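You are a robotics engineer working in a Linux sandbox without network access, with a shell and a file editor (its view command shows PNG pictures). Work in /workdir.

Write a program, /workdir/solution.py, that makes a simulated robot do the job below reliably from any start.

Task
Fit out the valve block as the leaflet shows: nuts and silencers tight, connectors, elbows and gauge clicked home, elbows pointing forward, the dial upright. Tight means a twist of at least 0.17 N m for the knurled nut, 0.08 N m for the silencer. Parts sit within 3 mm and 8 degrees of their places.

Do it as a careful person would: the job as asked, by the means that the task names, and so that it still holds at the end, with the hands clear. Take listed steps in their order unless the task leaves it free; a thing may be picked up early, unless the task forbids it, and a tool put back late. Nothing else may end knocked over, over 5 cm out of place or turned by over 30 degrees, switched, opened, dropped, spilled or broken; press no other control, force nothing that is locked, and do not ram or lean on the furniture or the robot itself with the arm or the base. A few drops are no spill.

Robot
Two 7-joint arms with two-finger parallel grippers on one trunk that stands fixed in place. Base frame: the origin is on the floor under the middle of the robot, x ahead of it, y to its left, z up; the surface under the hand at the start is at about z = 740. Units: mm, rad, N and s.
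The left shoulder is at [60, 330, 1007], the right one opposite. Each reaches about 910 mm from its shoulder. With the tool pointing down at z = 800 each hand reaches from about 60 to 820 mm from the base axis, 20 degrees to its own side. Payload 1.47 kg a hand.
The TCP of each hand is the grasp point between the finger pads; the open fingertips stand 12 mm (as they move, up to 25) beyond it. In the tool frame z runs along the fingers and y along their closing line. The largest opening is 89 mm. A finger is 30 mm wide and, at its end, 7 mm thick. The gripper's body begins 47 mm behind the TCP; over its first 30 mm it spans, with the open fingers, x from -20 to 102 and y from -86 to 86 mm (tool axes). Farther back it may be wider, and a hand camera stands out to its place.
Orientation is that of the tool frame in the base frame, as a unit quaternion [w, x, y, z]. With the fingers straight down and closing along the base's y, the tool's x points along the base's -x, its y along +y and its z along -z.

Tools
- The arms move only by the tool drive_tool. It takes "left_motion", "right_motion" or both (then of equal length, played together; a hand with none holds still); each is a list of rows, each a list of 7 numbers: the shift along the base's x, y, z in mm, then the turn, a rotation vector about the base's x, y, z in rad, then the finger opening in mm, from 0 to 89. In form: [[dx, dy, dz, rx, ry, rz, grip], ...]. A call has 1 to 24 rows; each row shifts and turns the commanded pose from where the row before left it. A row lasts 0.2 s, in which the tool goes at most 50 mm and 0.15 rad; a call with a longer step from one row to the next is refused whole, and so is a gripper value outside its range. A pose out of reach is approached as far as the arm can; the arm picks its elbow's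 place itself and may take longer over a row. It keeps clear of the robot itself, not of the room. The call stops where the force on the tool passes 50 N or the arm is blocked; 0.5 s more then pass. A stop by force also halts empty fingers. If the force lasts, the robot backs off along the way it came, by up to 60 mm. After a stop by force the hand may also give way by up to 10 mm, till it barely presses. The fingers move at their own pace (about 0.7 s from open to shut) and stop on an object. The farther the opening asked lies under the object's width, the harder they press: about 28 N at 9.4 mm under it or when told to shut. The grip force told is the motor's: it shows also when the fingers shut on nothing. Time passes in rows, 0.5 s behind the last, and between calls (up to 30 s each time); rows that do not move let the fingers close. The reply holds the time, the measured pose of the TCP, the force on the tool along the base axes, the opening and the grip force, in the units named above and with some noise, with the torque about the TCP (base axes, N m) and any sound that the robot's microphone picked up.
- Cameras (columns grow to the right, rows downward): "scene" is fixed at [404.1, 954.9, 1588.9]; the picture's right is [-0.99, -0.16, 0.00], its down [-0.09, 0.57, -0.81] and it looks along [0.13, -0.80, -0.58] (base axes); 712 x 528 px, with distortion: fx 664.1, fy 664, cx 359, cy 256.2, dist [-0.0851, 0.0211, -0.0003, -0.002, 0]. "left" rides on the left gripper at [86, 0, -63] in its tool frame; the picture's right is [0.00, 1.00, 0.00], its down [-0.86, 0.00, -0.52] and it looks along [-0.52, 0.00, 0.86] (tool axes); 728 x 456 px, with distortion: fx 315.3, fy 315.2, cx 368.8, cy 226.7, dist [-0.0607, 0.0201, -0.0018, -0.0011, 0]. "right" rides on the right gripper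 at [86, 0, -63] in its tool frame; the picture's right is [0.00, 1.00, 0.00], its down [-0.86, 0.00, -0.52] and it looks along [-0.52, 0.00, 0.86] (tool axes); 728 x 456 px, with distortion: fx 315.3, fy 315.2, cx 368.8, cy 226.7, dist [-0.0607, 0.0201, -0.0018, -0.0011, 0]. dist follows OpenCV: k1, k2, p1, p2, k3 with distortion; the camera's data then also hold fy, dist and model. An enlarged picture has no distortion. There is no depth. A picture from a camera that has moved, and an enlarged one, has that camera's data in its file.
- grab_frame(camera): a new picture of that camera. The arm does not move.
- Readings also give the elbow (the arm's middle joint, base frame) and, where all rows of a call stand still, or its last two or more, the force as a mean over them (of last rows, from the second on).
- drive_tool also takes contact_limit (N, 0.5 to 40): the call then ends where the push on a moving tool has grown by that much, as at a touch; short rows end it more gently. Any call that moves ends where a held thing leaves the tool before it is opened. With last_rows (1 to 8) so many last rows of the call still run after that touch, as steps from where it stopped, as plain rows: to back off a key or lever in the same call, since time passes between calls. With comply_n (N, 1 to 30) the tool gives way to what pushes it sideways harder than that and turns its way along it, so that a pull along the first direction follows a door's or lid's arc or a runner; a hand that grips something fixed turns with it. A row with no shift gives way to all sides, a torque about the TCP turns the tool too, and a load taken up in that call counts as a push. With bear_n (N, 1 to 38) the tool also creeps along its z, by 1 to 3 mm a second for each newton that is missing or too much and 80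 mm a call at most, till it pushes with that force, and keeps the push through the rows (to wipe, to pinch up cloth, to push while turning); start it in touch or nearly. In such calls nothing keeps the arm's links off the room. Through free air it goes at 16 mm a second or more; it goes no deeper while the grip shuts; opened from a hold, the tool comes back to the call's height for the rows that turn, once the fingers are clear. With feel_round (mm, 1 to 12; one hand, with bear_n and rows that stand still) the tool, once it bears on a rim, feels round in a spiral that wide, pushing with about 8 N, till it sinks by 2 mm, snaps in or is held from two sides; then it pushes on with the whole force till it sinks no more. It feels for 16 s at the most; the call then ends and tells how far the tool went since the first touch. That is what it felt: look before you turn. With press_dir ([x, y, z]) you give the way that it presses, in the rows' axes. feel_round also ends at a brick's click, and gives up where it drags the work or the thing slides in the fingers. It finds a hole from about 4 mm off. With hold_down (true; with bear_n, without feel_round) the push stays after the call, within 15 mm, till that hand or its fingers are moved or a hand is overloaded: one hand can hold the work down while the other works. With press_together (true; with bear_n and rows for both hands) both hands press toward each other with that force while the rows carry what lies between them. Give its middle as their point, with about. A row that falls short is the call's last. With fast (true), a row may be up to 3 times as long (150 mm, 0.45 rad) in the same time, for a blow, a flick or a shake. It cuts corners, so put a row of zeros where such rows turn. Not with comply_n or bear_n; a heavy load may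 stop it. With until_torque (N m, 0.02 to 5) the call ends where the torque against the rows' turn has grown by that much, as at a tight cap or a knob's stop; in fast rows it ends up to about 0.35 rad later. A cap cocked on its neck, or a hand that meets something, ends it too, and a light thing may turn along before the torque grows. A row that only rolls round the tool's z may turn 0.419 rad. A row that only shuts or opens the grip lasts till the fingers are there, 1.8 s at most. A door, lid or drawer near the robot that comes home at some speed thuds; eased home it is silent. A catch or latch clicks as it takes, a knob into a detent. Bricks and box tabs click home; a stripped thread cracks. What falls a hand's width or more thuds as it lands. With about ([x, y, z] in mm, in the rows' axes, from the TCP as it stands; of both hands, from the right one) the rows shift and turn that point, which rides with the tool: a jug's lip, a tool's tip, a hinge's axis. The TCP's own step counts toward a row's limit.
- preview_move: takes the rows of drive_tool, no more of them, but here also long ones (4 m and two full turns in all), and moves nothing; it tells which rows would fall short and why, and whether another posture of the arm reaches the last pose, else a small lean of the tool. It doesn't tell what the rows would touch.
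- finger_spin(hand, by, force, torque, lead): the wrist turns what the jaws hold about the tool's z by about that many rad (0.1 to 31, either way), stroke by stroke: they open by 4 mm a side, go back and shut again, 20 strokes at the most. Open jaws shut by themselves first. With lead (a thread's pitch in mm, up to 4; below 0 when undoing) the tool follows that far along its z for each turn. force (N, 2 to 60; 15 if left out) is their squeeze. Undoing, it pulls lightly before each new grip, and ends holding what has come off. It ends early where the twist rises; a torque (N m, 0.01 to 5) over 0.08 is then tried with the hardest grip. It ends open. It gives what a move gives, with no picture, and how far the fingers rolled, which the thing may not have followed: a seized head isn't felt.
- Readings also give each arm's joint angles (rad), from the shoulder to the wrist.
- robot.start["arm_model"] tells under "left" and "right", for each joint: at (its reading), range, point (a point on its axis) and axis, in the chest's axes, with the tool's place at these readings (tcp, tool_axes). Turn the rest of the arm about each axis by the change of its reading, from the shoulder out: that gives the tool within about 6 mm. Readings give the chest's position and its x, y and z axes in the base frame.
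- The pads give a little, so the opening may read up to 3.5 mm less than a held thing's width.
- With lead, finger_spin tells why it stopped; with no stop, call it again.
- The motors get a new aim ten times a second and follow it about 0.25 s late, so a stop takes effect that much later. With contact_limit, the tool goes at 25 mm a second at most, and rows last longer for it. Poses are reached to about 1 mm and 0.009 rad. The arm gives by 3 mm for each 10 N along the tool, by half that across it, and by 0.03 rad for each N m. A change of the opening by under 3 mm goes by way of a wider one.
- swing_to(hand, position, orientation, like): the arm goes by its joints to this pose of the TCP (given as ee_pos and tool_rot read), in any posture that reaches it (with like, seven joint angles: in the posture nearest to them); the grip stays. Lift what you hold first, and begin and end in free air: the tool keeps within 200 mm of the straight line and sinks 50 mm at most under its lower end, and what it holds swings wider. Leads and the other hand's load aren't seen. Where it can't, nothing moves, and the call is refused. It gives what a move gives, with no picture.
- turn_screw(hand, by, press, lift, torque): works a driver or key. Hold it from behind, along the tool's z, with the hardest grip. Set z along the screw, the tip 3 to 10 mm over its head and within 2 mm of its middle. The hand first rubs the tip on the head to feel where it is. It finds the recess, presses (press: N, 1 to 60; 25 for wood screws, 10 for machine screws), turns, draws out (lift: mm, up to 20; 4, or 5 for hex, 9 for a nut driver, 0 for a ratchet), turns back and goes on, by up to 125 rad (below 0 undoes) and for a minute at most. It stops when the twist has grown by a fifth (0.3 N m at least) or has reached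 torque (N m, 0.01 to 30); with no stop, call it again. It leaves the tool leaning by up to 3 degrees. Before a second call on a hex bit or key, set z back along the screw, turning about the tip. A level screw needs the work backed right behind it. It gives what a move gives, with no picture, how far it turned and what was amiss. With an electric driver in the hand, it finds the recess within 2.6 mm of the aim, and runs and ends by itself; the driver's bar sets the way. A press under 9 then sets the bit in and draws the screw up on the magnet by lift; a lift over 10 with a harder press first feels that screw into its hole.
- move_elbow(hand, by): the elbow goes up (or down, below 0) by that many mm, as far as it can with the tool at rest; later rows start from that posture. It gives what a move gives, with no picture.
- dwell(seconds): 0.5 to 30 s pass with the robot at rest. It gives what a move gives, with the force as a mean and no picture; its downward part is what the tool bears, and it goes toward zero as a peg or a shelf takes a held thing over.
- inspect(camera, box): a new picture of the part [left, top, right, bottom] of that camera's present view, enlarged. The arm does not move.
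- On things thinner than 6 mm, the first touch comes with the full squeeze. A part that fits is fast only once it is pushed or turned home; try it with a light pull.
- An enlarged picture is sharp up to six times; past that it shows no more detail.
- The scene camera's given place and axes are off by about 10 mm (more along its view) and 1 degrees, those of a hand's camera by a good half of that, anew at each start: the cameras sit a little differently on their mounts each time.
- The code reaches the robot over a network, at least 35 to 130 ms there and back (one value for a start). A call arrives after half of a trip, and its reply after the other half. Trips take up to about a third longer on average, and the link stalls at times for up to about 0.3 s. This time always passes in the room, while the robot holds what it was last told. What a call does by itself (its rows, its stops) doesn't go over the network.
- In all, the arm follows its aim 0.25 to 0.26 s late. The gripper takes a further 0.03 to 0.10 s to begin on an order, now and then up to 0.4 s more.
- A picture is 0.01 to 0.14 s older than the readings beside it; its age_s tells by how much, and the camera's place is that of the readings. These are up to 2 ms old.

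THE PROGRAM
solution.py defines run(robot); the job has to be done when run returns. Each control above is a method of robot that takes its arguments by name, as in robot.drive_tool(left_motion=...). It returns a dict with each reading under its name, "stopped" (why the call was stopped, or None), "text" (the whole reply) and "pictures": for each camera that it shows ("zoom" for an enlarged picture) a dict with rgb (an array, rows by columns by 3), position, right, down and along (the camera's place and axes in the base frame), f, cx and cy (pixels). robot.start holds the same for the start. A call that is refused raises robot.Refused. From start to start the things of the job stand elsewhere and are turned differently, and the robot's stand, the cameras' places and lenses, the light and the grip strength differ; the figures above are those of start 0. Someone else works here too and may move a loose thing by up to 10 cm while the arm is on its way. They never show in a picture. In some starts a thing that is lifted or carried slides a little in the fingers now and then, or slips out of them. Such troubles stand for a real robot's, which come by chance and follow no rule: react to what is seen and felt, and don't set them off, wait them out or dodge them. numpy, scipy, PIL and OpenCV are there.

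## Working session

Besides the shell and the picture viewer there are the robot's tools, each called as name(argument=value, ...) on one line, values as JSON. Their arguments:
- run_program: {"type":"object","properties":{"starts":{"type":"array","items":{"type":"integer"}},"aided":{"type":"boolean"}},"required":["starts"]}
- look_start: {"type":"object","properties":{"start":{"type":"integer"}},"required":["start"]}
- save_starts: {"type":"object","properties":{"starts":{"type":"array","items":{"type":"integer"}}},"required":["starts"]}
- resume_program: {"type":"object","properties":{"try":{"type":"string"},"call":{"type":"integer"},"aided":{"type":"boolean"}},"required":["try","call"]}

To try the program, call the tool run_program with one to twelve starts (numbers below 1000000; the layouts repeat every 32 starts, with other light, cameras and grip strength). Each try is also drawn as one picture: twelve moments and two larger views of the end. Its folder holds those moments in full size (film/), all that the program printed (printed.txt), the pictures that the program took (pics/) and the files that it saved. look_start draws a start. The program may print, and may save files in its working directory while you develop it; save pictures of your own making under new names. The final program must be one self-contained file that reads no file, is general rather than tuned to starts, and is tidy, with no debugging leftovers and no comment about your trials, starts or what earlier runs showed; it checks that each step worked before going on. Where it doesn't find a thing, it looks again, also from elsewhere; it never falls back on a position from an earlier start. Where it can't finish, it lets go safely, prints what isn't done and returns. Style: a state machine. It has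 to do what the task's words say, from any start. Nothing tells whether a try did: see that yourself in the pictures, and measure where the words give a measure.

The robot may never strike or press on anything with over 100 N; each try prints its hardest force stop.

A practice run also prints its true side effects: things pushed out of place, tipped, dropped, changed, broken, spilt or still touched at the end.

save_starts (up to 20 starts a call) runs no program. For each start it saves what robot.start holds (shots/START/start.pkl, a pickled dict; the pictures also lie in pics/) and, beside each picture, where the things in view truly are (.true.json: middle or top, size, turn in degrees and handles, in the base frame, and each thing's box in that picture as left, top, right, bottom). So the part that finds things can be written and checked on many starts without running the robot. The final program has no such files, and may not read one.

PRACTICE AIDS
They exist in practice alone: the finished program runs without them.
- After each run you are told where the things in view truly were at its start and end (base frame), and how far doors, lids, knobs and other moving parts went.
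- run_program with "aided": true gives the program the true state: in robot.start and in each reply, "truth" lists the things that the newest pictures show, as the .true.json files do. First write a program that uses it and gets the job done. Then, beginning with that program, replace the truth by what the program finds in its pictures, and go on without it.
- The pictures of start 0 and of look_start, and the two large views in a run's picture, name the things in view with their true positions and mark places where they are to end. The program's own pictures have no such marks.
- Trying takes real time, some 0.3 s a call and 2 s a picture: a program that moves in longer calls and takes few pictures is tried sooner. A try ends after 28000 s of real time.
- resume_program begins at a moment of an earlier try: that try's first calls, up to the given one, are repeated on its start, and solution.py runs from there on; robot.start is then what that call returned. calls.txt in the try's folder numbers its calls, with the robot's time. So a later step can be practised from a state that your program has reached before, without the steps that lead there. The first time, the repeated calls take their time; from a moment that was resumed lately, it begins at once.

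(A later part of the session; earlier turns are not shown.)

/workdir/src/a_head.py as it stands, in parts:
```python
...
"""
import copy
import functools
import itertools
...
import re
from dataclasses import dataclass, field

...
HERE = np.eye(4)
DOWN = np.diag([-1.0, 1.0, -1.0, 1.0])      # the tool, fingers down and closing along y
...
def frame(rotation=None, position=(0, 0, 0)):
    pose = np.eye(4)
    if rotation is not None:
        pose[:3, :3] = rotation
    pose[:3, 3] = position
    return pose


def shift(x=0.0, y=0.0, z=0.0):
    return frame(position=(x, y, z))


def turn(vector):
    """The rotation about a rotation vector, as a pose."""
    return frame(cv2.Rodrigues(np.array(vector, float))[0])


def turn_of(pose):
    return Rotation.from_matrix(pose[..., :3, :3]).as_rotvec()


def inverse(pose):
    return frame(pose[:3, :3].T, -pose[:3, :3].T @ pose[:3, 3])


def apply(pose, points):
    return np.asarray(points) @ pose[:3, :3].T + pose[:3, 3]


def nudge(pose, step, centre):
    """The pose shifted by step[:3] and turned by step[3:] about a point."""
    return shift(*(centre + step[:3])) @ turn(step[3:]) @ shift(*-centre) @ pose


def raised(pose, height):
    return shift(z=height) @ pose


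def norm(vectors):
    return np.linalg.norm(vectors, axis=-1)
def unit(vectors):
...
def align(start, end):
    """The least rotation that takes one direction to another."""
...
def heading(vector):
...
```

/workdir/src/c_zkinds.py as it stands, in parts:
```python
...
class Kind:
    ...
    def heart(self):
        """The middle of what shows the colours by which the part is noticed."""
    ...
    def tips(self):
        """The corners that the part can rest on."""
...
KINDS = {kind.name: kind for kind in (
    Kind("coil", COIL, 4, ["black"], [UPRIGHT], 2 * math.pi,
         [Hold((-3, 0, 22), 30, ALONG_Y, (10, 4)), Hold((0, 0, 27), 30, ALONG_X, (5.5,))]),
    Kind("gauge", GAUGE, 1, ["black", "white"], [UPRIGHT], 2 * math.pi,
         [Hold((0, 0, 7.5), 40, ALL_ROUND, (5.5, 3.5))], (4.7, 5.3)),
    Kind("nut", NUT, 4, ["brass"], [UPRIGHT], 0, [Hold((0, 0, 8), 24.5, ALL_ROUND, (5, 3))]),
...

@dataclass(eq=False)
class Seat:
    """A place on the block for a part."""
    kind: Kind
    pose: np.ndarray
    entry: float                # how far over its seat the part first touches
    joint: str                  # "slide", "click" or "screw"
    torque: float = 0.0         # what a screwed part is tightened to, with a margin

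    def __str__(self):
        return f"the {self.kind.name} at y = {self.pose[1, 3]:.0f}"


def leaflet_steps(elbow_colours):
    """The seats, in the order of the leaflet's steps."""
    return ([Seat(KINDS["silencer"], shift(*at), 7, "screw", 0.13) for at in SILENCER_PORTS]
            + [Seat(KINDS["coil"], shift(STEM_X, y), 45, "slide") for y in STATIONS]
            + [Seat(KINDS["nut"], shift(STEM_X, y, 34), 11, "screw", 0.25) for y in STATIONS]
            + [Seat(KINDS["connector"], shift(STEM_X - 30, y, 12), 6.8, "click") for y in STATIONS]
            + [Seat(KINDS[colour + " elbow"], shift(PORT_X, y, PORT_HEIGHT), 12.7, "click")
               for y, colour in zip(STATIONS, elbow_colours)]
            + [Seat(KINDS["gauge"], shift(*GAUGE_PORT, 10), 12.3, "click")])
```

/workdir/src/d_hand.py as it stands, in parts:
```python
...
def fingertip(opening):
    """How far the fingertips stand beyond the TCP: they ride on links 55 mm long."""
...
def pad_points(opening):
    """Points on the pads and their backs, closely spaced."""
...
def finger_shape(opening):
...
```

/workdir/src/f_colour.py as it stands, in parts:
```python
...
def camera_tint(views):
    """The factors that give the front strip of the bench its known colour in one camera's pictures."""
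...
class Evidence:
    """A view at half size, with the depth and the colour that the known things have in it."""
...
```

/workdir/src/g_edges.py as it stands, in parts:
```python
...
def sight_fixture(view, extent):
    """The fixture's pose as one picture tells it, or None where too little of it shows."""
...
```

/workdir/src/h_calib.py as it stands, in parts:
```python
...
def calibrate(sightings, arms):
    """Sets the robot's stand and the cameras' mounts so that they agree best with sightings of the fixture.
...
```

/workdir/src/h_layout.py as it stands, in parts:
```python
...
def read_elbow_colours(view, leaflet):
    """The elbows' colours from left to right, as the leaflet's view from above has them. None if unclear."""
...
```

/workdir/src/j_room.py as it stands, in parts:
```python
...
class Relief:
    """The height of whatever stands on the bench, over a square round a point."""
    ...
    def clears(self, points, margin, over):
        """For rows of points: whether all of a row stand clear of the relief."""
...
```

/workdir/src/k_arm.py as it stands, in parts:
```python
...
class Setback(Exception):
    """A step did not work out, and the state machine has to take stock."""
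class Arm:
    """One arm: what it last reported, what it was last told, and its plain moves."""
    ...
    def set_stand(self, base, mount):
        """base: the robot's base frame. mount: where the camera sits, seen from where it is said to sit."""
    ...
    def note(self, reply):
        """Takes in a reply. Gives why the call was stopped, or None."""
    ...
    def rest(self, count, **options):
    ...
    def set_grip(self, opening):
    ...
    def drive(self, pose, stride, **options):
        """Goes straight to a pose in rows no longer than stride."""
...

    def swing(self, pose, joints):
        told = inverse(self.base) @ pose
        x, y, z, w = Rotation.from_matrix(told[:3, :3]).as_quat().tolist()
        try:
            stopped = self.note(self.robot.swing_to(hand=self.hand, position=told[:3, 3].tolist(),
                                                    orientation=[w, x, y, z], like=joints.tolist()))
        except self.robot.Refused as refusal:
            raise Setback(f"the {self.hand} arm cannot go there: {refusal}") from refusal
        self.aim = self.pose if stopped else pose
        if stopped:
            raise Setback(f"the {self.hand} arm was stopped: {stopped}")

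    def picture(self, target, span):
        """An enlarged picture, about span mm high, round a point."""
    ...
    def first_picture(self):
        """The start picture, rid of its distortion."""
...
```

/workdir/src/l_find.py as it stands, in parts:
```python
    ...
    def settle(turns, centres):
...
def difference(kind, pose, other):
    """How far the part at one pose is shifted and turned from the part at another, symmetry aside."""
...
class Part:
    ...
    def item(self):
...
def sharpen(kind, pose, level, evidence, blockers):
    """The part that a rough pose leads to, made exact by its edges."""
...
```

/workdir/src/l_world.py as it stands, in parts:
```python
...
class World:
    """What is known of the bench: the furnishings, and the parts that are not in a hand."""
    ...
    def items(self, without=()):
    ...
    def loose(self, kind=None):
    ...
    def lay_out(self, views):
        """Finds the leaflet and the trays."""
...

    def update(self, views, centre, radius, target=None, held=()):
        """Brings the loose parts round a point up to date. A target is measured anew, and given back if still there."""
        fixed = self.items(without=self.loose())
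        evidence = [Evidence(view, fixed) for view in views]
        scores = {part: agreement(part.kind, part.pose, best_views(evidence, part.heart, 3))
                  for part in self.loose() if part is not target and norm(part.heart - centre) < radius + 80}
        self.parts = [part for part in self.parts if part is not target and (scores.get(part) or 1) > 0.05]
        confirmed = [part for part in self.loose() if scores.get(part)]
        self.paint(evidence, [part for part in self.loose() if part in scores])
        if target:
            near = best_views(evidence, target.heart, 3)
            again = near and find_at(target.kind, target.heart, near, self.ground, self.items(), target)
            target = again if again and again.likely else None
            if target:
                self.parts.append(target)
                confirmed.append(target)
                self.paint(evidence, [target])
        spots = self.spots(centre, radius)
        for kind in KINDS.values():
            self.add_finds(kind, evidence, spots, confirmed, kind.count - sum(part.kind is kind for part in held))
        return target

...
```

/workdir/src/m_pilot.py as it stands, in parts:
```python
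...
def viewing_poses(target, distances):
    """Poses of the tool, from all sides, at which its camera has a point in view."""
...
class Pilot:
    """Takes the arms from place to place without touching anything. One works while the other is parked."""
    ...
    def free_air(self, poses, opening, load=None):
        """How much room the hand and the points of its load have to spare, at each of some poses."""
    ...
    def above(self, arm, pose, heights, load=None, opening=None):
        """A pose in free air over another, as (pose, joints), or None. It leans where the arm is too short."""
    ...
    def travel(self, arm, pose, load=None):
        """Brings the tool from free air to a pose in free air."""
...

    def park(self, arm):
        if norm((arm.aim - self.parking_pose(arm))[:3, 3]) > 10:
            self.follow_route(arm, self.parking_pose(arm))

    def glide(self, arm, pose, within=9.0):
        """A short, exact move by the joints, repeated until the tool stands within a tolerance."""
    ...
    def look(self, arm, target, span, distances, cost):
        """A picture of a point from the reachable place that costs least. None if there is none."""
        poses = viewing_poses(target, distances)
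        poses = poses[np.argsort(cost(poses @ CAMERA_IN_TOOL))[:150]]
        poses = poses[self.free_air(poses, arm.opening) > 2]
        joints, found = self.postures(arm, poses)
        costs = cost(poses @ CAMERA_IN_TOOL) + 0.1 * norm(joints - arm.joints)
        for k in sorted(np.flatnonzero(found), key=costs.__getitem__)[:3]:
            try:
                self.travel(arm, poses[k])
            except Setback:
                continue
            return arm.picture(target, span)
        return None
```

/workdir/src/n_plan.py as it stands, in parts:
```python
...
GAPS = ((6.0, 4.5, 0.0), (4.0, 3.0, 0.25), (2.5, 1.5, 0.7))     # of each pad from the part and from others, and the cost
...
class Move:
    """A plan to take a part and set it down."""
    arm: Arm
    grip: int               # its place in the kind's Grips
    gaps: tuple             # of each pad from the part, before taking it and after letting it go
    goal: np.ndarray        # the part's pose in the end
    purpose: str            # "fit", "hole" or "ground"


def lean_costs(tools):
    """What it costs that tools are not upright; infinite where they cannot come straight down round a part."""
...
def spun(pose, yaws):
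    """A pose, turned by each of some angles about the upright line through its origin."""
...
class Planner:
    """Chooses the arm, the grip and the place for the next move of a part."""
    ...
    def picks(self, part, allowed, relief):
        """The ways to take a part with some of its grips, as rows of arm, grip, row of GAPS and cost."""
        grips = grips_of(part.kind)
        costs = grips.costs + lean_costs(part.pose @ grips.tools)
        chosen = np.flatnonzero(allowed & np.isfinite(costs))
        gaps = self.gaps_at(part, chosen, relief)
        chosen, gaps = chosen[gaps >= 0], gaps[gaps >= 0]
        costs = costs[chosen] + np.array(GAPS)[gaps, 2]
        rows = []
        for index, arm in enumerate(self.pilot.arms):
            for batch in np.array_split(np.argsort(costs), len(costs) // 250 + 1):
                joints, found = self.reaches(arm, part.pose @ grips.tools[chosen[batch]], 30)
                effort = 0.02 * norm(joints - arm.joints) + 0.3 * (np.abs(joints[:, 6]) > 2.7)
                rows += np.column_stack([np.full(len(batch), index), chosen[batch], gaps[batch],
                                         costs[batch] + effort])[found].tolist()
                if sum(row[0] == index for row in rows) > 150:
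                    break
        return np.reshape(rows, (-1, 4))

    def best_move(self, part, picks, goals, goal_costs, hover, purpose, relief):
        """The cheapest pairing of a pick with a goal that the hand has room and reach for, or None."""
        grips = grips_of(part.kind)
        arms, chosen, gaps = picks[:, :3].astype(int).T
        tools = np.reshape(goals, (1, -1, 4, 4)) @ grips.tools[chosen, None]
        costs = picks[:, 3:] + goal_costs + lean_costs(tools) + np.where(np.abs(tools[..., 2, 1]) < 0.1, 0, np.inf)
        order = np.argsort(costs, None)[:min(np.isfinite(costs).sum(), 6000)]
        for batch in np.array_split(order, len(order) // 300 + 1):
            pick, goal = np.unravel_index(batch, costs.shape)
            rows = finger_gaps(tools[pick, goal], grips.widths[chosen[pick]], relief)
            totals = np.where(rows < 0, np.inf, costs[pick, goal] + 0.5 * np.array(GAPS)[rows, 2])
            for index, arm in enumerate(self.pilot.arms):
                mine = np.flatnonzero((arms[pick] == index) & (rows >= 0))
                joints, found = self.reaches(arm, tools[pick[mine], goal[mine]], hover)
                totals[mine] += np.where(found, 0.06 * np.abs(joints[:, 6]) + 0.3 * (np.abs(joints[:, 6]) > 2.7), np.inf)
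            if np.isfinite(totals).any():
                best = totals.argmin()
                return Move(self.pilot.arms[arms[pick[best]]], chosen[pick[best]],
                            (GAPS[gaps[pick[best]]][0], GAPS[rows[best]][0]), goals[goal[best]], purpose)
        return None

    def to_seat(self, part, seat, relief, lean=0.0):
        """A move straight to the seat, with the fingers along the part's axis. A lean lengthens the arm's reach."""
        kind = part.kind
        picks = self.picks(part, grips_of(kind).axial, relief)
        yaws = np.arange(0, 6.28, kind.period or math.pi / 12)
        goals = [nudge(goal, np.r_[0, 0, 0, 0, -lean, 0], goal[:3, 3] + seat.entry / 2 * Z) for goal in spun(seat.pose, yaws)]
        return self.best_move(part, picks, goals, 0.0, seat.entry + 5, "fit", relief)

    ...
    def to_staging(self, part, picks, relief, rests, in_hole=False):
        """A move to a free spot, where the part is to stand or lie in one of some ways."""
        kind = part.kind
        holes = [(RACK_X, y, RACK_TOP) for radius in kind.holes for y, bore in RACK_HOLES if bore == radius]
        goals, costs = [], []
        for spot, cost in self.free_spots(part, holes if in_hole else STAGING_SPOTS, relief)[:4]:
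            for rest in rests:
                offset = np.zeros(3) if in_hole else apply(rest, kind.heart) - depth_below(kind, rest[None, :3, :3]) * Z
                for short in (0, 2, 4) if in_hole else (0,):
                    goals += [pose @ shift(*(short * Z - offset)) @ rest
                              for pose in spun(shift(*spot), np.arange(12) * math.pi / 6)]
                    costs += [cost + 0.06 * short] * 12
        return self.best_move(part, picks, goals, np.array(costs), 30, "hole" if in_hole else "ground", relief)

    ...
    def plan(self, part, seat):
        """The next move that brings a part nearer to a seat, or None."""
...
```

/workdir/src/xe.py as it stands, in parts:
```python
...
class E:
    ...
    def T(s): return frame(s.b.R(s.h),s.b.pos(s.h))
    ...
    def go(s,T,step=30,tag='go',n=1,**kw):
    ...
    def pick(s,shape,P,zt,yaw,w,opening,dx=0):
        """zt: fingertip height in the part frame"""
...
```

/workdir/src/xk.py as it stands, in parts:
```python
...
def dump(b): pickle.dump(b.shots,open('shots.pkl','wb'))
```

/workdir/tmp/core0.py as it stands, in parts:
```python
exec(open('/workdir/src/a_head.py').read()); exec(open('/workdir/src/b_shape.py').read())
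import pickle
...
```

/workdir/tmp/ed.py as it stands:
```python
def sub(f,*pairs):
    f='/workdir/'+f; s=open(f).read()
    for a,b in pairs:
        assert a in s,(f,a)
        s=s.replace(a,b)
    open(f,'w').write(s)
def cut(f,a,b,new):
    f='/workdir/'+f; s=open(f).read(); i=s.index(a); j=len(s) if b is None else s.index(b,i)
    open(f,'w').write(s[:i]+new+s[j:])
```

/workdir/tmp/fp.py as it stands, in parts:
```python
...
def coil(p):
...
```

View /workdir/start0/pics/000_scene.png

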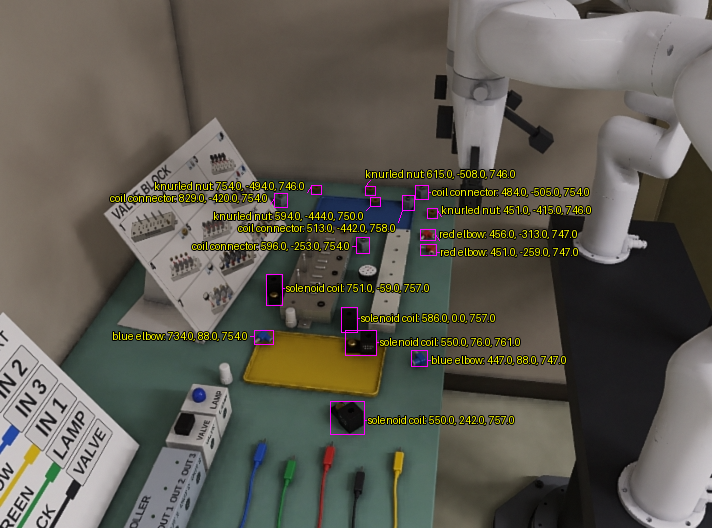

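```bash
cd /workdir; df -h . | tail -1; du -sh runs; python -c "
import pickle;s=pickle.load(open('shots/0/start.pkl','rb'));print(s['arm_model']['right']['range'])"
cat > src/o_scout.py <<'EOF'
# ------------------------------------------------------------------------------ looking about

def off_axis(cameras, point):
    return norm(np.cross(cameras[:, :3, 2], unit(point - cameras[:, :3, 3])))


class Scout:
    """Finds out with the hand cameras where everything is."""

    def __init__(self, world, pilot):
        self.world, self.pilot = world, pilot

    def nearest_first(self, point):
        return self.pilot.arms[::-1] if point[1] > 170 else self.pilot.arms

    def view_by_either(self, point, span, distances, cost):
        return next(filter(None, (self.pilot.look(arm, point, span, distances, cost) for arm in self.nearest_first(point))), None)

    def top_view(self, arm, point, span=330, distance=300):
        return self.pilot.look(arm, np.array(point, float), span, (distance, distance + 40), lambda cameras: (
            3 * norm(unit(cameras[:, :3, 3] - point) - Z) + np.abs(cameras[:, 0, 0]) + 2 * off_axis(cameras, point)))

    def slant_view(self, arm, yaw, lean):
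        """The block and the rack, seen with the tool turned and leant by about so much."""
        point = np.array([-65.0, 20 + 40 * arm.side, 0])
        wanted = turn(arm.side * yaw * Z) @ turn(lean * Y) @ DOWN @ CAMERA_IN_TOOL
        return self.pilot.look(arm, point, 280, (260,), lambda cameras: (
            3 * norm(turn_of(cameras @ inverse(wanted))) + 2 * off_axis(cameras, point)))

    def close_views(self, point, count, span=110):
        """Near views of a point from different sides, past what stands round it."""
        relief, views = self.world.relief(), []

        def cost(cameras):
            lines = unit(cameras[:, :3, 3] - point)
            blocked = ~relief.clears(point + lines[:, None] * np.arange(35, 110, 8)[:, None], 7.5, 0)
            alike = sum(np.abs(lines[:, :2] @ unit(view.eye - point)[:2]) for view in views)
            return (2 * off_axis(cameras, point) + 4 * np.abs(lines[:, 2] - 0.85) + 2 * blocked + 4 * alike
                    + 0.004 * norm(cameras[:, :3, 3] - point) + CHANCE.uniform(0, 0.1, len(cameras)))

        for _ in range(count):
            views += filter(None, [self.view_by_either(point, span, (180, 220, 270), cost)])
        return views

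    def sweep(self, arm, jitter=0.0):
        """Views from above of the arm's half of the bench."""
        rows = (100, 300) if arm.side > 0 else (-100, -290)
        spots = [(x, y, BENCH_Z) for k, y in enumerate(rows) for x in (-170, -30, 110)[::1 - 2 * k]]
        views = [self.top_view(arm, spot + CHANCE.uniform(-jitter, jitter, 3) * (1, 1, 0)) for spot in spots]
        return list(filter(None, views))

    def find_block(self):
        """Puts the block's frame roughly in place."""
        arms = self.pilot.arms
        views = itertools.chain((arm.first_picture() for arm in arms),
                                (self.top_view(arm, (-60, y, 0), 500, 380) for arm in arms for y in (0, 120, -120)))
        fit = next(filter(None, (view and sight_fixture(view, 200) for view in views)), None)
        if not fit:
            raise Setback("the valve block is not in sight")
        base = inverse(shift(*fit.pose[:2, 3]) @ turn(heading(fit.pose[:3, 0]) * Z)) @ arms[0].base
        for arm in arms:
            arm.set_stand(base, arm.mount)

    def survey(self):
        """Calibrates the cameras on the block, and finds the leaflet, the trays and the parts."""
        self.find_block()
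        slant, steep, sightings = [], [], []
        for arm in self.pilot.arms:
            for count, (yaw, lean) in enumerate(((0, 0.04), (1.57, 0.54), (3.14, 0.24), (4.6, 0.24), (0.8, 0.3), (2.3, 0.3))):
                if count < 4 or sum(view.arm is arm for view, _ in sightings) < 3:
                    view = self.slant_view(arm, yaw, lean)
                    slant += filter(None, [view])
                    sightings += self.sightings([view])
            if not any(view.arm is arm for view, _ in sightings):
                raise Setback(f"the {arm.hand} camera does not see the valve block")
            steep += self.sweep(arm)
        calibrate(sightings + self.sightings(steep), self.pilot.arms)
        for arm in self.pilot.arms:
            arm.tint = camera_tint([view for view in slant + steep if view.arm is arm])
        for view in slant + steep:
            view.settle()
        self.world.lay_out(steep)
        self.world.update(slant + steep, np.zeros(3), 600)

    @staticmethod
    def sightings(views):
        fits = [(view, sight_fixture(view, 30)) for view in views if view]
        return [(view, fit) for view, fit in fits if fit]

    def read_leaflet(self):
        """The elbows' colours, from left to right."""
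        if self.world.leaflet is None:
            raise Setback("the leaflet is not in sight")
        point = apply(self.world.leaflet, ELBOWS_ON_PAGE.mean(0))
        for yaw in (0, 0.5, -0.5):
            facing = apply(turn(yaw * Z), (-0.62, 0, 0.78))
            view = self.view_by_either(point, 160, (260, 320), lambda cameras: (
                3 * norm(unit(cameras[:, :3, 3] - point) - facing) + 2 * off_axis(cameras, point)))
            colours = view and read_elbow_colours(view, self.world.leaflet)
            if colours:
                return colours
        raise Setback("the leaflet cannot be read")

    def search(self, kind, places):
        """Looks for a part of a kind: round some places first, then all over the bench."""
        known = len(self.world.loose(kind))
        for place in places:
            place = np.array([*place[:2], BENCH_Z])
            view = next(filter(None, (self.top_view(arm, place) for arm in self.nearest_first(place))), None)
            if view:
                self.world.update([view], place, 220)
            if len(self.world.loose(kind)) > known:
                return
        self.world.update([view for arm in self.pilot.arms for view in self.sweep(arm, 45)], np.zeros(3), 600)


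EOF
cat > src/p_job.py <<'EOF'
# ------------------------------------------------------------------------------------ the job

PATIENCE = 14           # setbacks at one seat, after which it is left


def turned_spread(tool, shifts, turns):
    """The covariance of errors along and about the tool's axes."""
    axes = np.kron(np.eye(2), tool[:3, :3])
    return axes @ np.diag(np.r_[shifts, turns] ** 2) @ axes.T


class Job:
    """The state machine. Each state is a method that gives the next state, or raises Setback."""

    def __init__(self, robot):
        self.world = World()
        self.pilot = Pilot(robot, self.world)
        self.scout = Scout(self.world, self.pilot)
        self.planner = Planner(self.world, self.pilot)
        self.seats, self.seat = [], None
        self.part, self.views, self.move = None, [], None
        self.held = None            # the part's pose in the tool frame, while it is in the hand
        self.goal = None            # where it is to go, as last seen
        self.misses = 0             # tries at that goal
        self.trail = []             # where the part in work has been
        self.trouble = []           # where parts could not be taken
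        self.setbacks = collections.Counter()

    def run(self):
        state = self.survey
        while state:
            try:
                state = state()
            except Setback as setback:
                print(f"{self.seat or 'survey'}: {setback}")
                self.setbacks[self.seat] += 1
                state = self.recover if self.setbacks[self.seat] < PATIENCE + 4 else None

    @property
    def arm(self):
        return self.move.arm

    @property
    def load(self):
        return None if self.held is None else apply(self.held, self.part.kind.tips)

    @property
    def height(self):
        """Of the part in the hand, over its goal."""
        return (self.arm.pose @ self.held)[2, 3] - self.goal[2, 3]

    def tool_at(self, height):
        """The tool's pose that has the part in the hand so high over its goal."""
        return raised(self.goal, height) @ inverse(self.held)

    def check_hold(self):
        if self.arm.opening < 2.5:
            raise Setback("the part slipped out of the fingers")

    # Finding a part and taking it.

    def survey(self):
        self.scout.survey()
        self.seats = leaflet_steps(self.scout.read_leaflet())
        return self.choose

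    def choose(self):
        """Takes up the next seat, with the part in work or else the leftmost that gave no trouble."""
        self.seat = next((seat for seat in self.seats if not seat.part and self.setbacks[seat] < PATIENCE
                          and (not seat.carrier or seat.carrier.part)), None)
        if not self.seat:
            return self.finish
        parts = self.world.loose(self.seat.kind)
        if not parts:
            return self.search
        self.part = min(parts, key=lambda part: (sum(norm(part.heart - place) < 15 for place in self.trouble),
                                                 all(norm(part.heart - place) > 40 for place in self.trail[-1:]),
                                                 -part.heart[1]))
        return self.examine

    def search(self):
        self.scout.search(self.seat.kind, self.trail[:-4:-1])
        if not self.world.loose(self.seat.kind):
            raise Setback("no such part is in sight")
        return self.choose

    def examine(self):
        """Measures the part from close by, and plans its move."""
        place = self.part.heart
        self.trail = [place]
        self.views = self.scout.close_views(place, 2 if self.part.kind.holes or not self.part.level else 1)
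        self.part = self.world.update(self.views, place, 70, self.part) if self.views else self.part
        if not self.part:
            self.scout.search(self.seat.kind, self.trail)
            raise Setback("the part is not where it was")
        self.move = self.planner.plan(self.part, self.seat)
        if not self.move:
            self.trouble.append(place)
            raise Setback("there is no way to take the part")
        return self.approach

    def approach(self):
        """Brings the open fingers over the part, and makes sure that it is still there."""
        part, move = self.part, self.move
        tool = part.pose @ move.tool
        self.arm.set_grip(move.width + 2 * move.gaps[0])
        self.pilot.come_over(self.arm, tool)
        self.pilot.glide(self.arm, raised(tool, self.world.headroom(tool, self.arm.grip)))
        view, others = self.arm.picture(part.heart, 80), self.world.items(without=[part])
        again = sharpen(part.kind, part.pose, part.level, [Evidence(view, others)], others)
        apart, turned = difference(part.kind, again.pose, part.pose)
        if not again.likely or apart > 3 or turned > 0.2:
            raise Setback("the part does not lie as it did")
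        part.pose = sharpen(part.kind, again.pose, part.level, [Evidence(v, others) for v in [view] + self.views], others).pose
        return self.grasp

    def grasp(self):
        part, move, arm = self.part, self.move, self.arm
        tool = part.pose @ move.tool
        self.pilot.glide(arm, raised(tool, arm.aim[2, 3] - tool[2, 3]), 0.5)
        if arm.drive(tool, 5, contact_limit=5):
            self.trouble.append(part.heart)
            raise Setback("a finger met something on the way down")
        arm.set_grip(0)
        if not -4 < arm.opening - move.width < 1.5:
            arm.set_grip(move.width + 2 * move.gaps[0])
            self.trouble.append(part.heart)
            raise Setback("the fingers did not close on the part as they should")
        self.world.parts.remove(part)
        self.held = shift(*apply(inverse(arm.pose), tool[:3, 3]) * (1, 0, 1)) @ inverse(move.tool)
        self.goal, self.misses = move.goal, 0
        self.pilot.leave(arm, self.load, move.draw)
        return self.carry

    # Bringing it to its goal.

    def carry(self):
        self.check_hold()
        self.trail += [(self.trail[-1] + self.goal[:3, 3]) / 2]
        self.pilot.come_over(self.arm, self.tool_at(self.move.entry), self.load)
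        self.check_hold()
        self.trail += [self.goal[:3, 3]]
        self.pilot.glide(self.arm, self.tool_at(self.move.entry + 15))
        return self.aim

    def aim(self):
        """Measures, in one picture, how the part sits in the fingers and where its goal is."""
        arm, move, shape = self.arm, self.move, self.part.kind.shape
        self.check_hold()
        view = arm.picture((apply(arm.pose @ self.held, shape.centre) + self.goal[:3, 3]) / 2, 120)
        fingers = (finger_shape(move.width), view.tool)
        fit = fit_edges(shape, view.tool @ self.held, [view], (2, 1.3, 0.8, 0.5, 0.3),
                        turned_spread(view.tool, (1.5, 0.5, 0.5), (0.004, 0.02, 0.02)), 300, [fingers], True)
        if fit.support < 0.5:
            raise Setback("the part does not sit in the fingers as it should")
        self.held = inverse(view.tool) @ fit.pose
        if move.purpose != "ground":
            blockers = [fingers, (shape, fit.pose)] + [part.item for part in self.world.parts]
            carrier = move.purpose == "fit" and self.seat.carrier
            shape, pose = carrier.part.item if carrier and self.seat.joint == "click" else (FIXTURE, HERE)
            spread = (1, 1, 0.3, 0.001, 0.001, 0.002 if shape is FIXTURE else 0.03)
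            fit = fit_edges(shape, pose, [view], (1.5, 1, 0.6, 0.4), spread, 1500 if shape is FIXTURE else 300,
                            [item for item in blockers if item[1] is not pose])
            self.goal = fit.pose @ inverse(pose) @ move.goal
        return self.lower

    def lower(self):
        """Lets the part down till it touches, and feels for the hole if it stays on the rim."""
        arm, move = self.arm, self.move
        self.pilot.glide(arm, self.tool_at(move.entry + 3), 0.4)
        arm.heard = ""
        arm.drive(self.tool_at(-2), 2, contact_limit=4)
        self.check_hold()
        if move.purpose == "ground":
            return self.release
        joint = self.seat.joint if move.purpose == "fit" else "slide"
        if self.height > (move.entry - 0.5 if joint == "screw" else 1.5) and not arm.heard:
            arm.rest(2, bear_n=25 if joint == "click" else 9, feel_round=4, press_dir=(-Z @ arm.base[:3, :3]).tolist())
        if joint != "screw" and self.height > 2.5:
            raise Setback("the part does not go in")
        return {"slide": self.release, "click": self.click, "screw": self.screw}[joint]

    def holds_fast(self):
        """Whether the part resists a light pull."""
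        start = self.arm.pose
        fast = bool(self.arm.drive(raised(start, 4), 0.7, contact_limit=4))
        self.arm.drive(start, 1.5, contact_limit=6)
        return fast

    def click(self):
        for push in (15, 25, 35):
            self.arm.drive(raised(self.arm.pose, -push / 3 - 2), 1.5, contact_limit=push)
            self.arm.drive(self.tool_at(0), 2)
            if self.holds_fast():
                return self.release
        raise Setback("the part does not click home")

    def screw(self):
        """Starts the thread without letting go."""
        arm = self.arm
        axis, start = (arm.pose @ self.held)[:3, 3], arm.pose
        arm.through([nudge(start, np.r_[0, 0, 0, -angle * Z], axis) for angle in np.arange(1, 19) * 0.14], bear_n=5)
        self.holds_fast()
        return self.tighten

    def tighten(self):
        arm, seat = self.arm, self.seat
        hold = seat.kind.holds[0]
        self.let_go()
        upright = align(arm.pose[:3, 2], -Z) @ arm.pose
        tool = frame(upright[:3, :3], self.goal[:3, 3] + (hold.middle[2] - hold.depths[0] + fingertip(hold.width) + 1.5) * Z)
        for _ in range(9):
            self.pilot.glide(arm, tool, 0.5)
            text = arm.spin(12, seat.torque)
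            if "rose" in text:
                return self.check
        raise Setback("the part does not get tight")

    def let_go(self):
        self.part.pose = self.arm.pose @ self.held
        self.world.parts.append(self.part)
        self.held = None
        self.arm.set_grip(self.move.width + 2 * self.move.gaps[1])

    def release(self):
        self.let_go()
        if self.move.purpose == "fit":
            return self.check
        self.part.level = True
        self.pilot.leave(self.arm)
        return self.choose

    def check(self):
        """Sees that the part sits where it belongs."""
        part, seat = self.part, self.seat
        part.pose = self.goal
        self.pilot.leave(self.arm)
        self.arm.set_grip(WIDEST)
        view, others = self.arm.picture(part.heart, 110), self.world.items(without=[part])
        fit = fit_edges(part.kind.shape, self.goal, [view], (3, 2, 1.3, 0.8, 0.5), (0.3, 0.3, 3, 0.003, 0.003, 0.15), 300, others)
        apart, turned = difference(part.kind, fit.pose, seat.pose)
        print("check", seat, fit.support, apart, turned, fit.pose[:3, 3] - seat.pose[:3, 3])
        if fit.support < 0.5 or apart > 2.5 or turned > 0.12:
            raise Setback("the part does not sit as it should")
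        part.seat, seat.part = seat, part
        part.pose = seat.place @ turn(heading((inverse(seat.place) @ fit.pose)[:3, 0]) * Z)
        self.trail = []
        return self.choose

    # Setbacks, and the end.

    def recover(self):
        """Gets the hand into free air, and goes on from what it holds."""
        if not self.seats:
            return self.survey
        if self.held is not None and self.arm.opening < 2.5:
            self.held = None
            self.pilot.leave(self.arm)
            self.scout.search(self.seat.kind, self.trail[:-4:-1])
        if self.held is None:
            for arm in self.pilot.arms:
                self.pilot.leave(arm)
            return self.choose
        self.misses += 1
        if self.misses > 3:
            self.arm.drive(raised(self.arm.pose, -150), 10, contact_limit=3)
            self.let_go()
            return self.recover
        self.pilot.leave(self.arm, self.load, self.move.entry)
        return self.carry

    def finish(self):
        for arm in self.pilot.arms:
            self.pilot.park(arm)
        for seat in self.seats:
            if not seat.part:
                print(f"Not done: {seat}.")


def run(robot):
    Job(robot).run()
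EOF
python - <<'EOF'
exec(open('/workdir/tmp/ed.py').read())
sub('src/a_head.py',("import copy\n","import collections\nimport copy\n"),("from dataclasses import dataclass, field","from dataclasses import dataclass"))
cut('src/c_zkinds.py','@dataclass(eq=False)\nclass Seat',None,'''@dataclass(eq=False)
class Seat:
    """A place on the block for a part."""
    kind: Kind
    pose: np.ndarray
    entry: float                # how far over its seat the part first touches
    joint: str                  # "slide", "click" or "screw"
    torque: float = 0.0         # what a screwed part is tightened to, with a margin
    carrier: object = None      # the seat of the part that it sits on
    part: object = None         # what is fitted there

    @property
    def place(self):
        """The pose, as the part below has come to sit."""
        return self.carrier.part.pose @ inverse(self.carrier.pose) @ self.pose if self.carrier else self.pose

    def __str__(self):
        return f"the {self.kind.name} at y = {self.pose[1, 3]:.0f}"


def leaflet_steps(elbow_colours):
    """The seats, in the order of the leaflet's steps."""
    coils = [Seat(KINDS["coil"], shift(STEM_X, y), 45, "slide") for y in STATIONS]
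    return ([Seat(KINDS["silencer"], shift(*at), 7, "screw", 0.13) for at in SILENCER_PORTS]
            + coils
            + [Seat(KINDS["nut"], coil.pose @ shift(z=34), 11, "screw", 0.25, coil) for coil in coils]
            + [Seat(KINDS["connector"], coil.pose @ shift(-30, 0, 12), 6.8, "click", carrier=coil) for coil in coils]
            + [Seat(KINDS[colour + " elbow"], shift(PORT_X, y, PORT_HEIGHT), 12.7, "click")
               for y, colour in zip(STATIONS, elbow_colours)]
            + [Seat(KINDS["gauge"], shift(*GAUGE_PORT, 10), 12.3, "click")])


''')
sub('src/k_arm.py',('''    def swing(self, pose, joints):''','''    def through(self, poses, **options):
        """Goes through some poses, a row for each."""
        return self.rows([np.concatenate([end[:3, 3] - start[:3, 3], turn_of(end @ inverse(start))])
                          for start, end in zip([self.aim] + poses, poses)], **options)

    def spin(self, angle, torque):
        """Screws on what stands between the fingers. Gives the robot's report."""
        reply = self.robot.finger_spin(hand=self.hand, by=angle, force=15, torque=torque, lead=1.0)
        self.note(reply)
        self.aim, self.grip = self.pose, self.opening
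        return reply["text"]

    def swing(self, pose, joints):'''))
sub('src/l_world.py',('''    def update(self, views''','''    def headroom(self, tool, opening, load=None):
        """How far the tool must rise for the pads and their load to be clear over all that is near them."""
        points = pad_points(round(opening))
        points = apply(tool, points if load is None else np.vstack([points, load]))
        relief = Relief(self.items(), tool[:3, 3], 90, 1.5)
        tops = relief.at(points, 9)
        return max((tops - points[:, 2])[tops < 100].max(initial=-9) + 7, 0)

    def update(self, views'''))
sub('src/m_pilot.py',('''    def park(self, arm):''','''    def come_over(self, arm, pose, load=None):
        """Brings the tool to the lowest place in free air over a pose."""
        stop = self.above(arm, pose, np.arange(20, 200, 12), load)
        if not stop:
            raise Setback(f"the {arm.hand} arm has no room there")
        self.travel(arm, stop[0], load)

    def leave(self, arm, load=None, draw=0.0):
        """Goes straight up from among the things, by draw at least, and on into free air."""
        if self.free_air(arm.pose[None], arm.opening, load)[0] > 0:
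            return
        rise = max(self.world.headroom(arm.pose, arm.opening, load), draw)
        if rise and arm.drive(raised(arm.aim, rise), 6, contact_limit=15) and arm.opening > 2.5:
            raise Setback(f"the {arm.hand} hand is caught")
        stop = self.above(arm, arm.pose, np.arange(5, 200, 12), load)
        if stop:
            arm.swing(*stop)

    def park(self, arm):'''),
('''        poses = viewing_poses(target, distances)
''','''        if arm.grip < WIDEST:
            arm.set_grip(WIDEST)
        poses = viewing_poses(target, distances)
'''))
sub('src/n_plan.py',('''    grip: int               # its place in the kind's Grips
''','''    tool: np.ndarray        # the tool's pose in the part's frame
    width: float            # between the pads
'''),('''    purpose: str            # "fit", "hole" or "ground"
''','''    purpose: str            # "fit", "hole" or "ground"
    entry: float            # how far over its goal the part first touches
    draw: float = 0.0
'''),
('''    def best_move(self, part, picks, goals, goal_costs, hover, purpose, relief):''','''    def best_move(self, part, picks, goals, goal_costs, entry, purpose, relief):'''),
("tools[pick[mine], goal[mine]], hover)","tools[pick[mine], goal[mine]], entry + 18)"),
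('''                return Move(self.pilot.arms[arms[pick[best]]], chosen[pick[best]],
                            (GAPS[gaps[pick[best]]][0], GAPS[rows[best]][0]), goals[goal[best]], purpose)''',
'''                grip = chosen[pick[best]]
                return Move(self.pilot.arms[arms[pick[best]]], grips.tools[grip], grips.widths[grip],
                            (GAPS[gaps[pick[best]]][0], GAPS[rows[best]][0]), goals[goal[best]], purpose, entry)'''),
("grips.tools[chosen[batch]], 30)","grips.tools[chosen[batch]], 42)"),
("spun(seat.pose, yaws)","spun(seat.place, yaws)"),
('0.0, seat.entry + 5, "fit"','0.0, seat.entry, "fit"'),
('''        return self.best_move(part, picks, goals, np.array(costs), 30, "hole" if in_hole else "ground", relief)''',
'''        entry, purpose = (-kind.tips[:, 2].min(), "hole") if in_hole else (3, "ground")
        return self.best_move(part, picks, goals, np.array(costs), entry, purpose, relief)'''))
EOF
cat > src/xdev.py <<'EOF'


# ---- dev tail
import pickle,time,traceback,os
np.set_printoptions(suppress=True,precision=2,linewidth=200)
_log=open('log.txt','w'); _print=print; _J=[]; _N=[0,0]; _EV=[]
def log(*a): _log.write(' '.join(('%.2f'%x if isinstance(x,(float,np.floating)) else str(x)) for x in a)+'\n'); _log.flush()
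def print(*a): log('!!',*a)
class Spy:
    def __init__(s,r): s.r=r; s.start=r.start; s.Refused=r.Refused
    def __getattr__(s,name):
        def f(**kw):
            _N[0]+=1
            try: r=getattr(s.r,name)(**kw)
            except s.r.Refused as e: log('   REFUSED',name,e); raise
            _N[1]=r.get('t',_N[1])
            if name=='inspect': return r
            h=kw.get('hand') or ('left' if 'left_motion' in kw else 'right'); j=_J[0]; a=j.pilot.arms[h=='left']
            w,x,y,z=r[h+'_tool_rot']; T=a.base@frame(Rotation.from_quat([x,y,z,w]).as_matrix(),r[h+'_ee_pos'])
            L=[l for l in r['text'].split('\n') if l and not l.startswith(('left_','right_','chest','t:','right joints','stopped'))]
            opts={k:v for k,v in kw.items() if k in('contact_limit','bear_n','feel_round','by','until_torque','torque')}
            rel='' if j.held is None or j.goal is None else 'rel %s'%((T@j.held)[:3,3]-j.goal[:3,3])
            log('   ',_N[0],name[:5],h[0],opts or '','t%.0f'%r['t'],T[:3,3].round(1),rel,'F',np.array(r[h+'_contact_force']),'Tz',r[h+'_ft_torque'][2],'w',r[h+'_width'],'q7 %.1f'%r[h+'_joint angles'][6],'STOP '+r['stopped'] if r['stopped'] else '','| '+' / '.join(L) if L else '')
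            return r
        return f
def _wrap(name):
    f=getattr(Job,name)
    def g(s):
        log('#',name,s.seat,'call',_N[0],'cpu %.0f'%time.process_time())
        r=f(s)
        if name=='survey':
            log('parts',[(p.kind.name,p.heart.round().tolist(),round(float(p.merit),2)) for p in s.world.parts]); log('colours',[q.kind.name for q in s.seats[14:18]])
        if name=='examine' and s.move:
            m=s.move; l=[np.degrees(math.acos(np.clip(-(P@m.tool)[2,2],-1,1))) for P in (s.part.pose,m.goal)]
            log('  part',s.part.heart,'tilt %.0f'%np.degrees(math.acos(min(1,s.part.pose[2,2]))),s.part.level,s.part.agreement,s.part.support,'move',m.arm.hand,m.purpose,m.width,m.gaps,'lean',np.round(l),'tool',m.tool[:3,3],'goal',m.goal[:3,3])
        if name in('survey','choose','finish'):
            pickle.dump(dict(ev=_EV,base=s.pilot.arms[0].base,mounts=[a.mount for a in s.pilot.arms],tints=[a.tint for a in s.pilot.arms],leaflet=s.world.leaflet,trays=s.world.trays),open('ev.pkl','wb'))
        return r
    setattr(Job,name,g)
for _n in STATES: _wrap(_n)
_pic=Arm.picture
def _picture(s,t,span):
    v=_pic(s,t,span); v.call=_N[0]; j=_J[0]
    _EV.append(dict(what='view',call=v.call,hand=s.hand,told=v.told,f=v.focal,c=v.middle,opening=v.opening,parts=[(p.kind.name,p.pose,p.level,bool(p.seat)) for p in j.world.parts],seat=str(j.seat)))
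    log('    pic',v.call,s.hand[0],'eye',v.eye.round(),'at',np.round(t)); return v
Arm.picture=_picture
_fit=fit_edges
def fit_edges(shape,guess,views,reaches,spread,count=300,blockers=(),in_hand=False):
    f=_fit(shape,guess,views,reaches,spread,count,blockers,in_hand); j=_J[0]
    if j.seats and hasattr(views[0],'call'):
        name=next((k.name for k in KINDS.values() if k.shape is shape),'fixture'); R=views[0].tool[:3,:3] if in_hand else np.eye(3)
        at=apply(inverse(guess),j.goal[:3,3]) if shape is FIXTURE and j.goal is not None else shape.centre
        _EV.append(dict(what='fit',calls=[v.call for v in views],name=name,guess=guess,pose=f.pose,support=f.support,in_hand=in_hand,width=j.move and j.move.width))
        log('    fit',name,'hand' if in_hand else len(views),f.support,(apply(f.pose,at)-apply(guess,at))@R,np.degrees(turn_of(f.pose@inverse(guess))@R))
    return f
def run(robot):
    j=Job.__new__(Job); _J.append(j); j.__init__(Spy(robot))
    try: j.run()
    except Exception: log(traceback.format_exc()); _print(traceback.format_exc()[-600:])
    _print('t %.0f cpu %.0f calls %d'%(_N[1],time.process_time(),_N[0]),'setbacks',{str(k)[4:]:v for k,v in j.setbacks.items() if v},'left',[str(q)[4:] for q in j.seats if not q.part])
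EOF
cat > build.sh <<'EOF'
#!/bin/sh
cd /workdir
cat src/[a-w]_*.py > solution.py
if [ "$1" != final ]; then
  echo "STATES='$(grep -oP '^    def \K\w+(?=\(self\):)' src/p_job.py | grep -vxE 'run|arm|load|height|check_hold|holds_fast|let_go' | tr '\n' ' ')'.split()" >> solution.py
  cat src/xdev.py >> solution.py
  [ -n "$1" ] && echo "$1" >> solution.py
fi
python -c "import solution" && wc -l solution.py
EOF
chmod +x build.sh; ./build.sh; rm -f src/xs.py src/xe.py src/xk.py src/x0.py src/xlog.py
```

```text
/dev/vda        252G  2.0G   80G   3% /
383M	runs
[[-3.05433, 3.05433], [-2.02458, 2.05949], [-3.05433, 3.05433], [-0.05236, 3.15905], [-3.05433, 3.05433], [-1.65806, 3.10669], [-3.05433, 3.05433]]
2199 solution.py
```

run_program(starts=[0])

```text
start 0: the simulator could not run this start; take another
```

```bash
cd /workdir; ls -t runs | head -3; d=runs/$(ls -t runs | head -1); ls $d; cat $d/printed.txt $d/log.txt | tail -20 | cut -c1-250
```

```text
014_start0
011_start1
013_start9
ev.pkl
log.txt
pics
printed.txt
solution.py
    18113 swing r  t19788 [-231.2    1.6   69.8] rel [ 0.7   0.65 72.6 ] F [0.  0.1 0. ] Tz -0.02 w 26.10 q7 -0.0  
# carry the red elbow at y = 27 call 18113 cpu 916
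    18114 swing r  t19789 [-232.     0.6   68.7] rel [-0.13 -0.2  71.5 ] F [-0.2  0.3  0.1] Tz -0.02 w 26.10 q7 -0.0  
    18115 swing r  t19790 [-232.2    0.5   15.1] rel [-0.3  -0.32 17.9 ] F [-0.3  1.1 -0.8] Tz -0.04 w 26.10 q7 -0.0  
# aim the red elbow at y = 27 call 18115 cpu 916
    pic 18116 r eye [-165.   39.   75.] at [-217.    5.  -14.]
    fit red elbow hand 0.89 [0.63 0.2  0.27] [ 0.01  0.16 -0.3 ]
# lower the red elbow at y = 27 call 18116 cpu 916
    18117 swing r  t19791 [-232.     0.6    3.7] rel [ 0.55 -0.03  6.24] F [ 0.3 -0.6 -0.4] Tz 0.01 w 26.10 q7 -0.0  
    18118 swing r  t19792 [-232.2    0.5    3.9] rel [ 0.35 -0.13  6.44] F [-0.2  1.2 -0.4] Tz 0.00 w 26.10 q7 -0.0  
    18119 drive r {'contact_limit': 4} t19793 [-232.     0.3   -2.7] rel [ 0.55 -0.32 -0.16] F [0.  0.2 0.7] Tz -0.02 w 26.10 q7 -0.0 STOP stopped in row 5 (right hand): the force on the tool changed by as much as was asked; the commanded pose now li
# release the red elbow at y = 27 call 18119 cpu 916
    18120 drive r  t19794 [-231.9    0.3   -2.7]  F [ 0.  -0.7  0.7] Tz 0.01 w 38.30 q7 -0.0  
    18121 drive r {'contact_limit': 15} t19796 [-230.9    1.1   14.1]  F [-0.6  0.1 -0.6] Tz 0.01 w 38.30 q7 -0.0  
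    18122 swing r  t19797 [-231.3    1.5   67.5]  F [0.2 0.2 0. ] Tz 0.03 w 38.30 q7 -0.0  
# choose the red elbow at y = 27 call 18122 cpu 916
# examine the red elbow at y = 27 call 18122 cpu 916
    18123 drive r  t19798 [-231.3    1.6   67.1]  F [-0.4  0.2  1.1] Tz 0.01 w 89.00 q7 -0.0  
    18124 swing r  t19799 [-217.7    2.5   68.1]  F [ 0.2 -0.2  0.2] Tz 0.01 w 89.00 q7 0.1  
    pic 18125 r eye [-145.   31.  128.] at [-224.   -0.  -23.]
```

```bash
cd /workdir; d=runs/014_start0; du -sh $d; grep -n -E '^!!|^  part|^colours' $d/log.txt | head -60 | cut -c1-230; python - <<'EOF'
import os,glob
fs=sorted(glob.glob('/workdir/runs/014_start0/pics/*.png'),key=os.path.getmtime)
t0=os.path.getmtime(fs[0]); print(len(fs),[(os.path.basename(f),round(os.path.getmtime(f)-t0)) for f in fs[:130:12]])
EOF
```

```text
1.2G	runs/014_start0
48:colours ['blue elbow', 'red elbow', 'blue elbow', 'red elbow']
57:  part [101.31 332.55  -7.26] tilt 0 True 0.96 0.93 move left hole 18 (6.0, 6.0) lean [15. 15.] tool [ 3.59 -2.07 38.45] goal [-150.  135.  -10.]
112:!! the silencer at y = 130: there is no way to take the part
127:!! the silencer at y = 130: there is no way to take the part
142:!! the silencer at y = 130: there is no way to take the part
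157:!! the silencer at y = 130: there is no way to take the part
172:!! the silencer at y = 130: there is no way to take the part
192:!! the silencer at y = 130: there is no way to take the part
207:!! the silencer at y = 130: there is no way to take the part
227:!! the silencer at y = 130: there is no way to take the part
247:!! the silencer at y = 130: there is no way to take the part
262:!! the silencer at y = 130: there is no way to take the part
277:!! the silencer at y = 130: there is no way to take the part
292:!! the silencer at y = 130: there is no way to take the part
307:!! the silencer at y = 130: there is no way to take the part
322:!! the silencer at y = 130: there is no way to take the part
337:!! the silencer at y = -130: there is no way to take the part
352:!! the silencer at y = -130: there is no way to take the part
372:!! the silencer at y = -130: there is no way to take the part
392:!! the silencer at y = -130: there is no way to take the part
407:!! the silencer at y = -130: there is no way to take the part
422:!! the silencer at y = -130: there is no way to take the part
442:!! the silencer at y = -130: there is no way to take the part
462:!! the silencer at y = -130: there is no way to take the part
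482:!! the silencer at y = -130: there is no way to take the part
497:!! the silencer at y = -130: there is no way to take the part
512:!! the silencer at y = -130: there is no way to take the part
527:!! the silencer at y = -130: there is no way to take the part
542:!! the silencer at y = -130: there is no way to take the part
595:!! the silencer at y = -130: the part is not where it was
602:  part [-125.1   385.7   -16.39] tilt 0 True 0.69 0.94 move left ground 30 (6.0, 6.0) lean [0. 0.] tool [-3.    0.   36.67] goal [-146.46  -73.21  -10.  ]
635:  part [-150.75  -68.03    3.24] tilt 0 True 0.85 0.93 move right fit 30 (6.0, 6.0) lean [0. 0.] tool [-3.    0.   36.67] goal [28. 81.  0.]
671:!! check the coil at y = 81 0.94 1.31 0.00 [-0.74  0.7  -0.8 ]
689:  part [-126.52  215.51  -12.25] tilt 0 True 0.81 0.91 move right fit 30 (6.0, 6.0) lean [0. 0.] tool [-8.    0.   36.67] goal [28. 27.  0.]
729:!! check the coil at y = 27 0.98 0.61 0.00 [-0.41 -0.24 -0.39]
780:  part [-86.4  146.66 -16.38] tilt 0 True 0.88 0.86 move right fit 30 (6.0, 6.0) lean [0. 0.] tool [ 0.    0.   46.17] goal [ 28. -27.   0.]
813:!! check the coil at y = -27 0.92 1.12 0.01 [-0.08  0.4  -0.96]
819:  part [ 81.84  75.29 -16.62] tilt 0 True 0.87 0.94 move right ground 30 (6.0, 6.0) lean [15. 15.] tool [-0.   -4.96 45.52] goal [-150.04  -74.15  -10.  ]
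877:  part [-150.81  -66.87    3.22] tilt 0 True 0.82 0.91 move right fit 30 (6.0, 6.0) lean [0. 0.] tool [-3.    0.   36.67] goal [ 28. -81.   0.]
910:!! check the coil at y = -81 0.95 1.41 0.00 [ 0.24  0.91 -1.06]
969:!! the nut at y = 81: the part is not where it was
977:  part [-218.25 -274.64  -23.02] tilt 0 True 0.54 1.00 move right fit 24.50 (6.0, 6.0) lean [0. 0.] tool [ 0.   0.  27.9] goal [28. 81. 34.]
1024:!! check the nut at y = 81 0.98 0.37 0.00 [-0.21  0.25 -0.17]
1031:  part [ -74.93 -304.19  -19.02] tilt 0 True 0.37 0.90 move right fit 24.50 (6.0, 6.0) lean [0. 0.] tool [ 2.59  9.66 27.9 ] goal [28. 27. 34.]
1080:!! check the nut at y = 27 0.98 0.51 0.00 [-0.06  0.46 -0.22]
1086:  part [  84.42 -352.85  -23.42] tilt 0 True 0.83 1.00 move right ground 24.50 (6.0, 6.0) lean [15. 15.] tool [ 0.81 -0.22 30.45] goal [-149.98  -22.03  -10.  ]
1134:  part [-150.07  -21.95   -3.07] tilt 0 True 0.70 0.94 move right fit 24.50 (6.0, 6.0) lean [0. 0.] tool [ 0.   0.  27.9] goal [ 28. -27.  34.]
1179:!! check the nut at y = -27 0.98 0.60 0.00 [-0.04  0.42 -0.42]
1185:  part [ -53.66 -367.98  -23.32] tilt 0 True 0.75 0.98 move right ground 24.50 (6.0, 6.0) lean [15. 15.] tool [ 0.59 -0.59 30.45] goal [-149.96  -22.01  -10.  ]
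1194:!! the nut at y = -81: the right arm does not reach
1203:  part [ -53.33 -368.73  -24.43] tilt 0 True 0.73 0.94 move right ground 24.50 (6.0, 6.0) lean [30. 30.] tool [ 1.62 -1.62 31.97] goal [-149.96  -22.01  -10.  ]
1245:  part [-149.56  -21.87   -3.6 ] tilt 0 True 0.75 0.95 move right fit 24.50 (6.0, 6.0) lean [0. 0.] tool [-2.5   4.33 29.9 ] goal [ 28. -81.  34.]
1294:!! check the nut at y = -81 0.99 0.46 0.00 [ 0.13  0.4  -0.16]
1335:  part [ -73.58 -112.81  -18.6 ] tilt 0 True 0.65 0.93 move right fit 22 (4.0, 6.0) lean [0. 0.] tool [10.    0.   28.96] goal [-2.   81.08 12.  ]
1378:!! check the connector at y = 81 0.94 1.56 0.01 [-1.28  0.77  0.4 ]
1385:  part [ 159.86 -278.8   -19.09] tilt 0 True 0.83 0.93 move right ground 22 (6.0, 6.0) lean [15. 15.] tool [-0.7   0.   29.71] goal [-149.98   67.01  -10.  ]
1427:  part [-149.83   67.81    1.12] tilt 0 True 0.73 0.93 move right fit 22 (6.0, 6.0) lean [0. 0.] tool [ 5.    0.   28.96] goal [-2.   27.03 12.  ]
1471:!! check the connector at y = 27 0.93 1.76 0.01 [-1.3  -0.26 -1.15]
1477:  part [-156.02 -302.1   -14.7 ] tilt 0 True 0.69 0.91 move right fit 22 (6.0, 6.0) lean [0. 0.] tool [ 5.    0.   32.96] goal [ -2.   -26.66  12.  ]
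1520:!! check the connector at y = -27 0.91 1.41 0.02 [-0.49  0.3  -1.28]
3153 [('4352_zoom.png', 0), ('4521_zoom.png', 0), ('15866_zoom.png', 0), ('17907_zoom.png', 0), ('3243_zoom.png', 0), ('5544_zoom.png', 0), ('8254_zoom.png', 0), ('6624_zoom.png', 0), ('3378_zoom.png', 0), ('2447_zoom.png', 0), ('17418_zoom.png', 0)]
```

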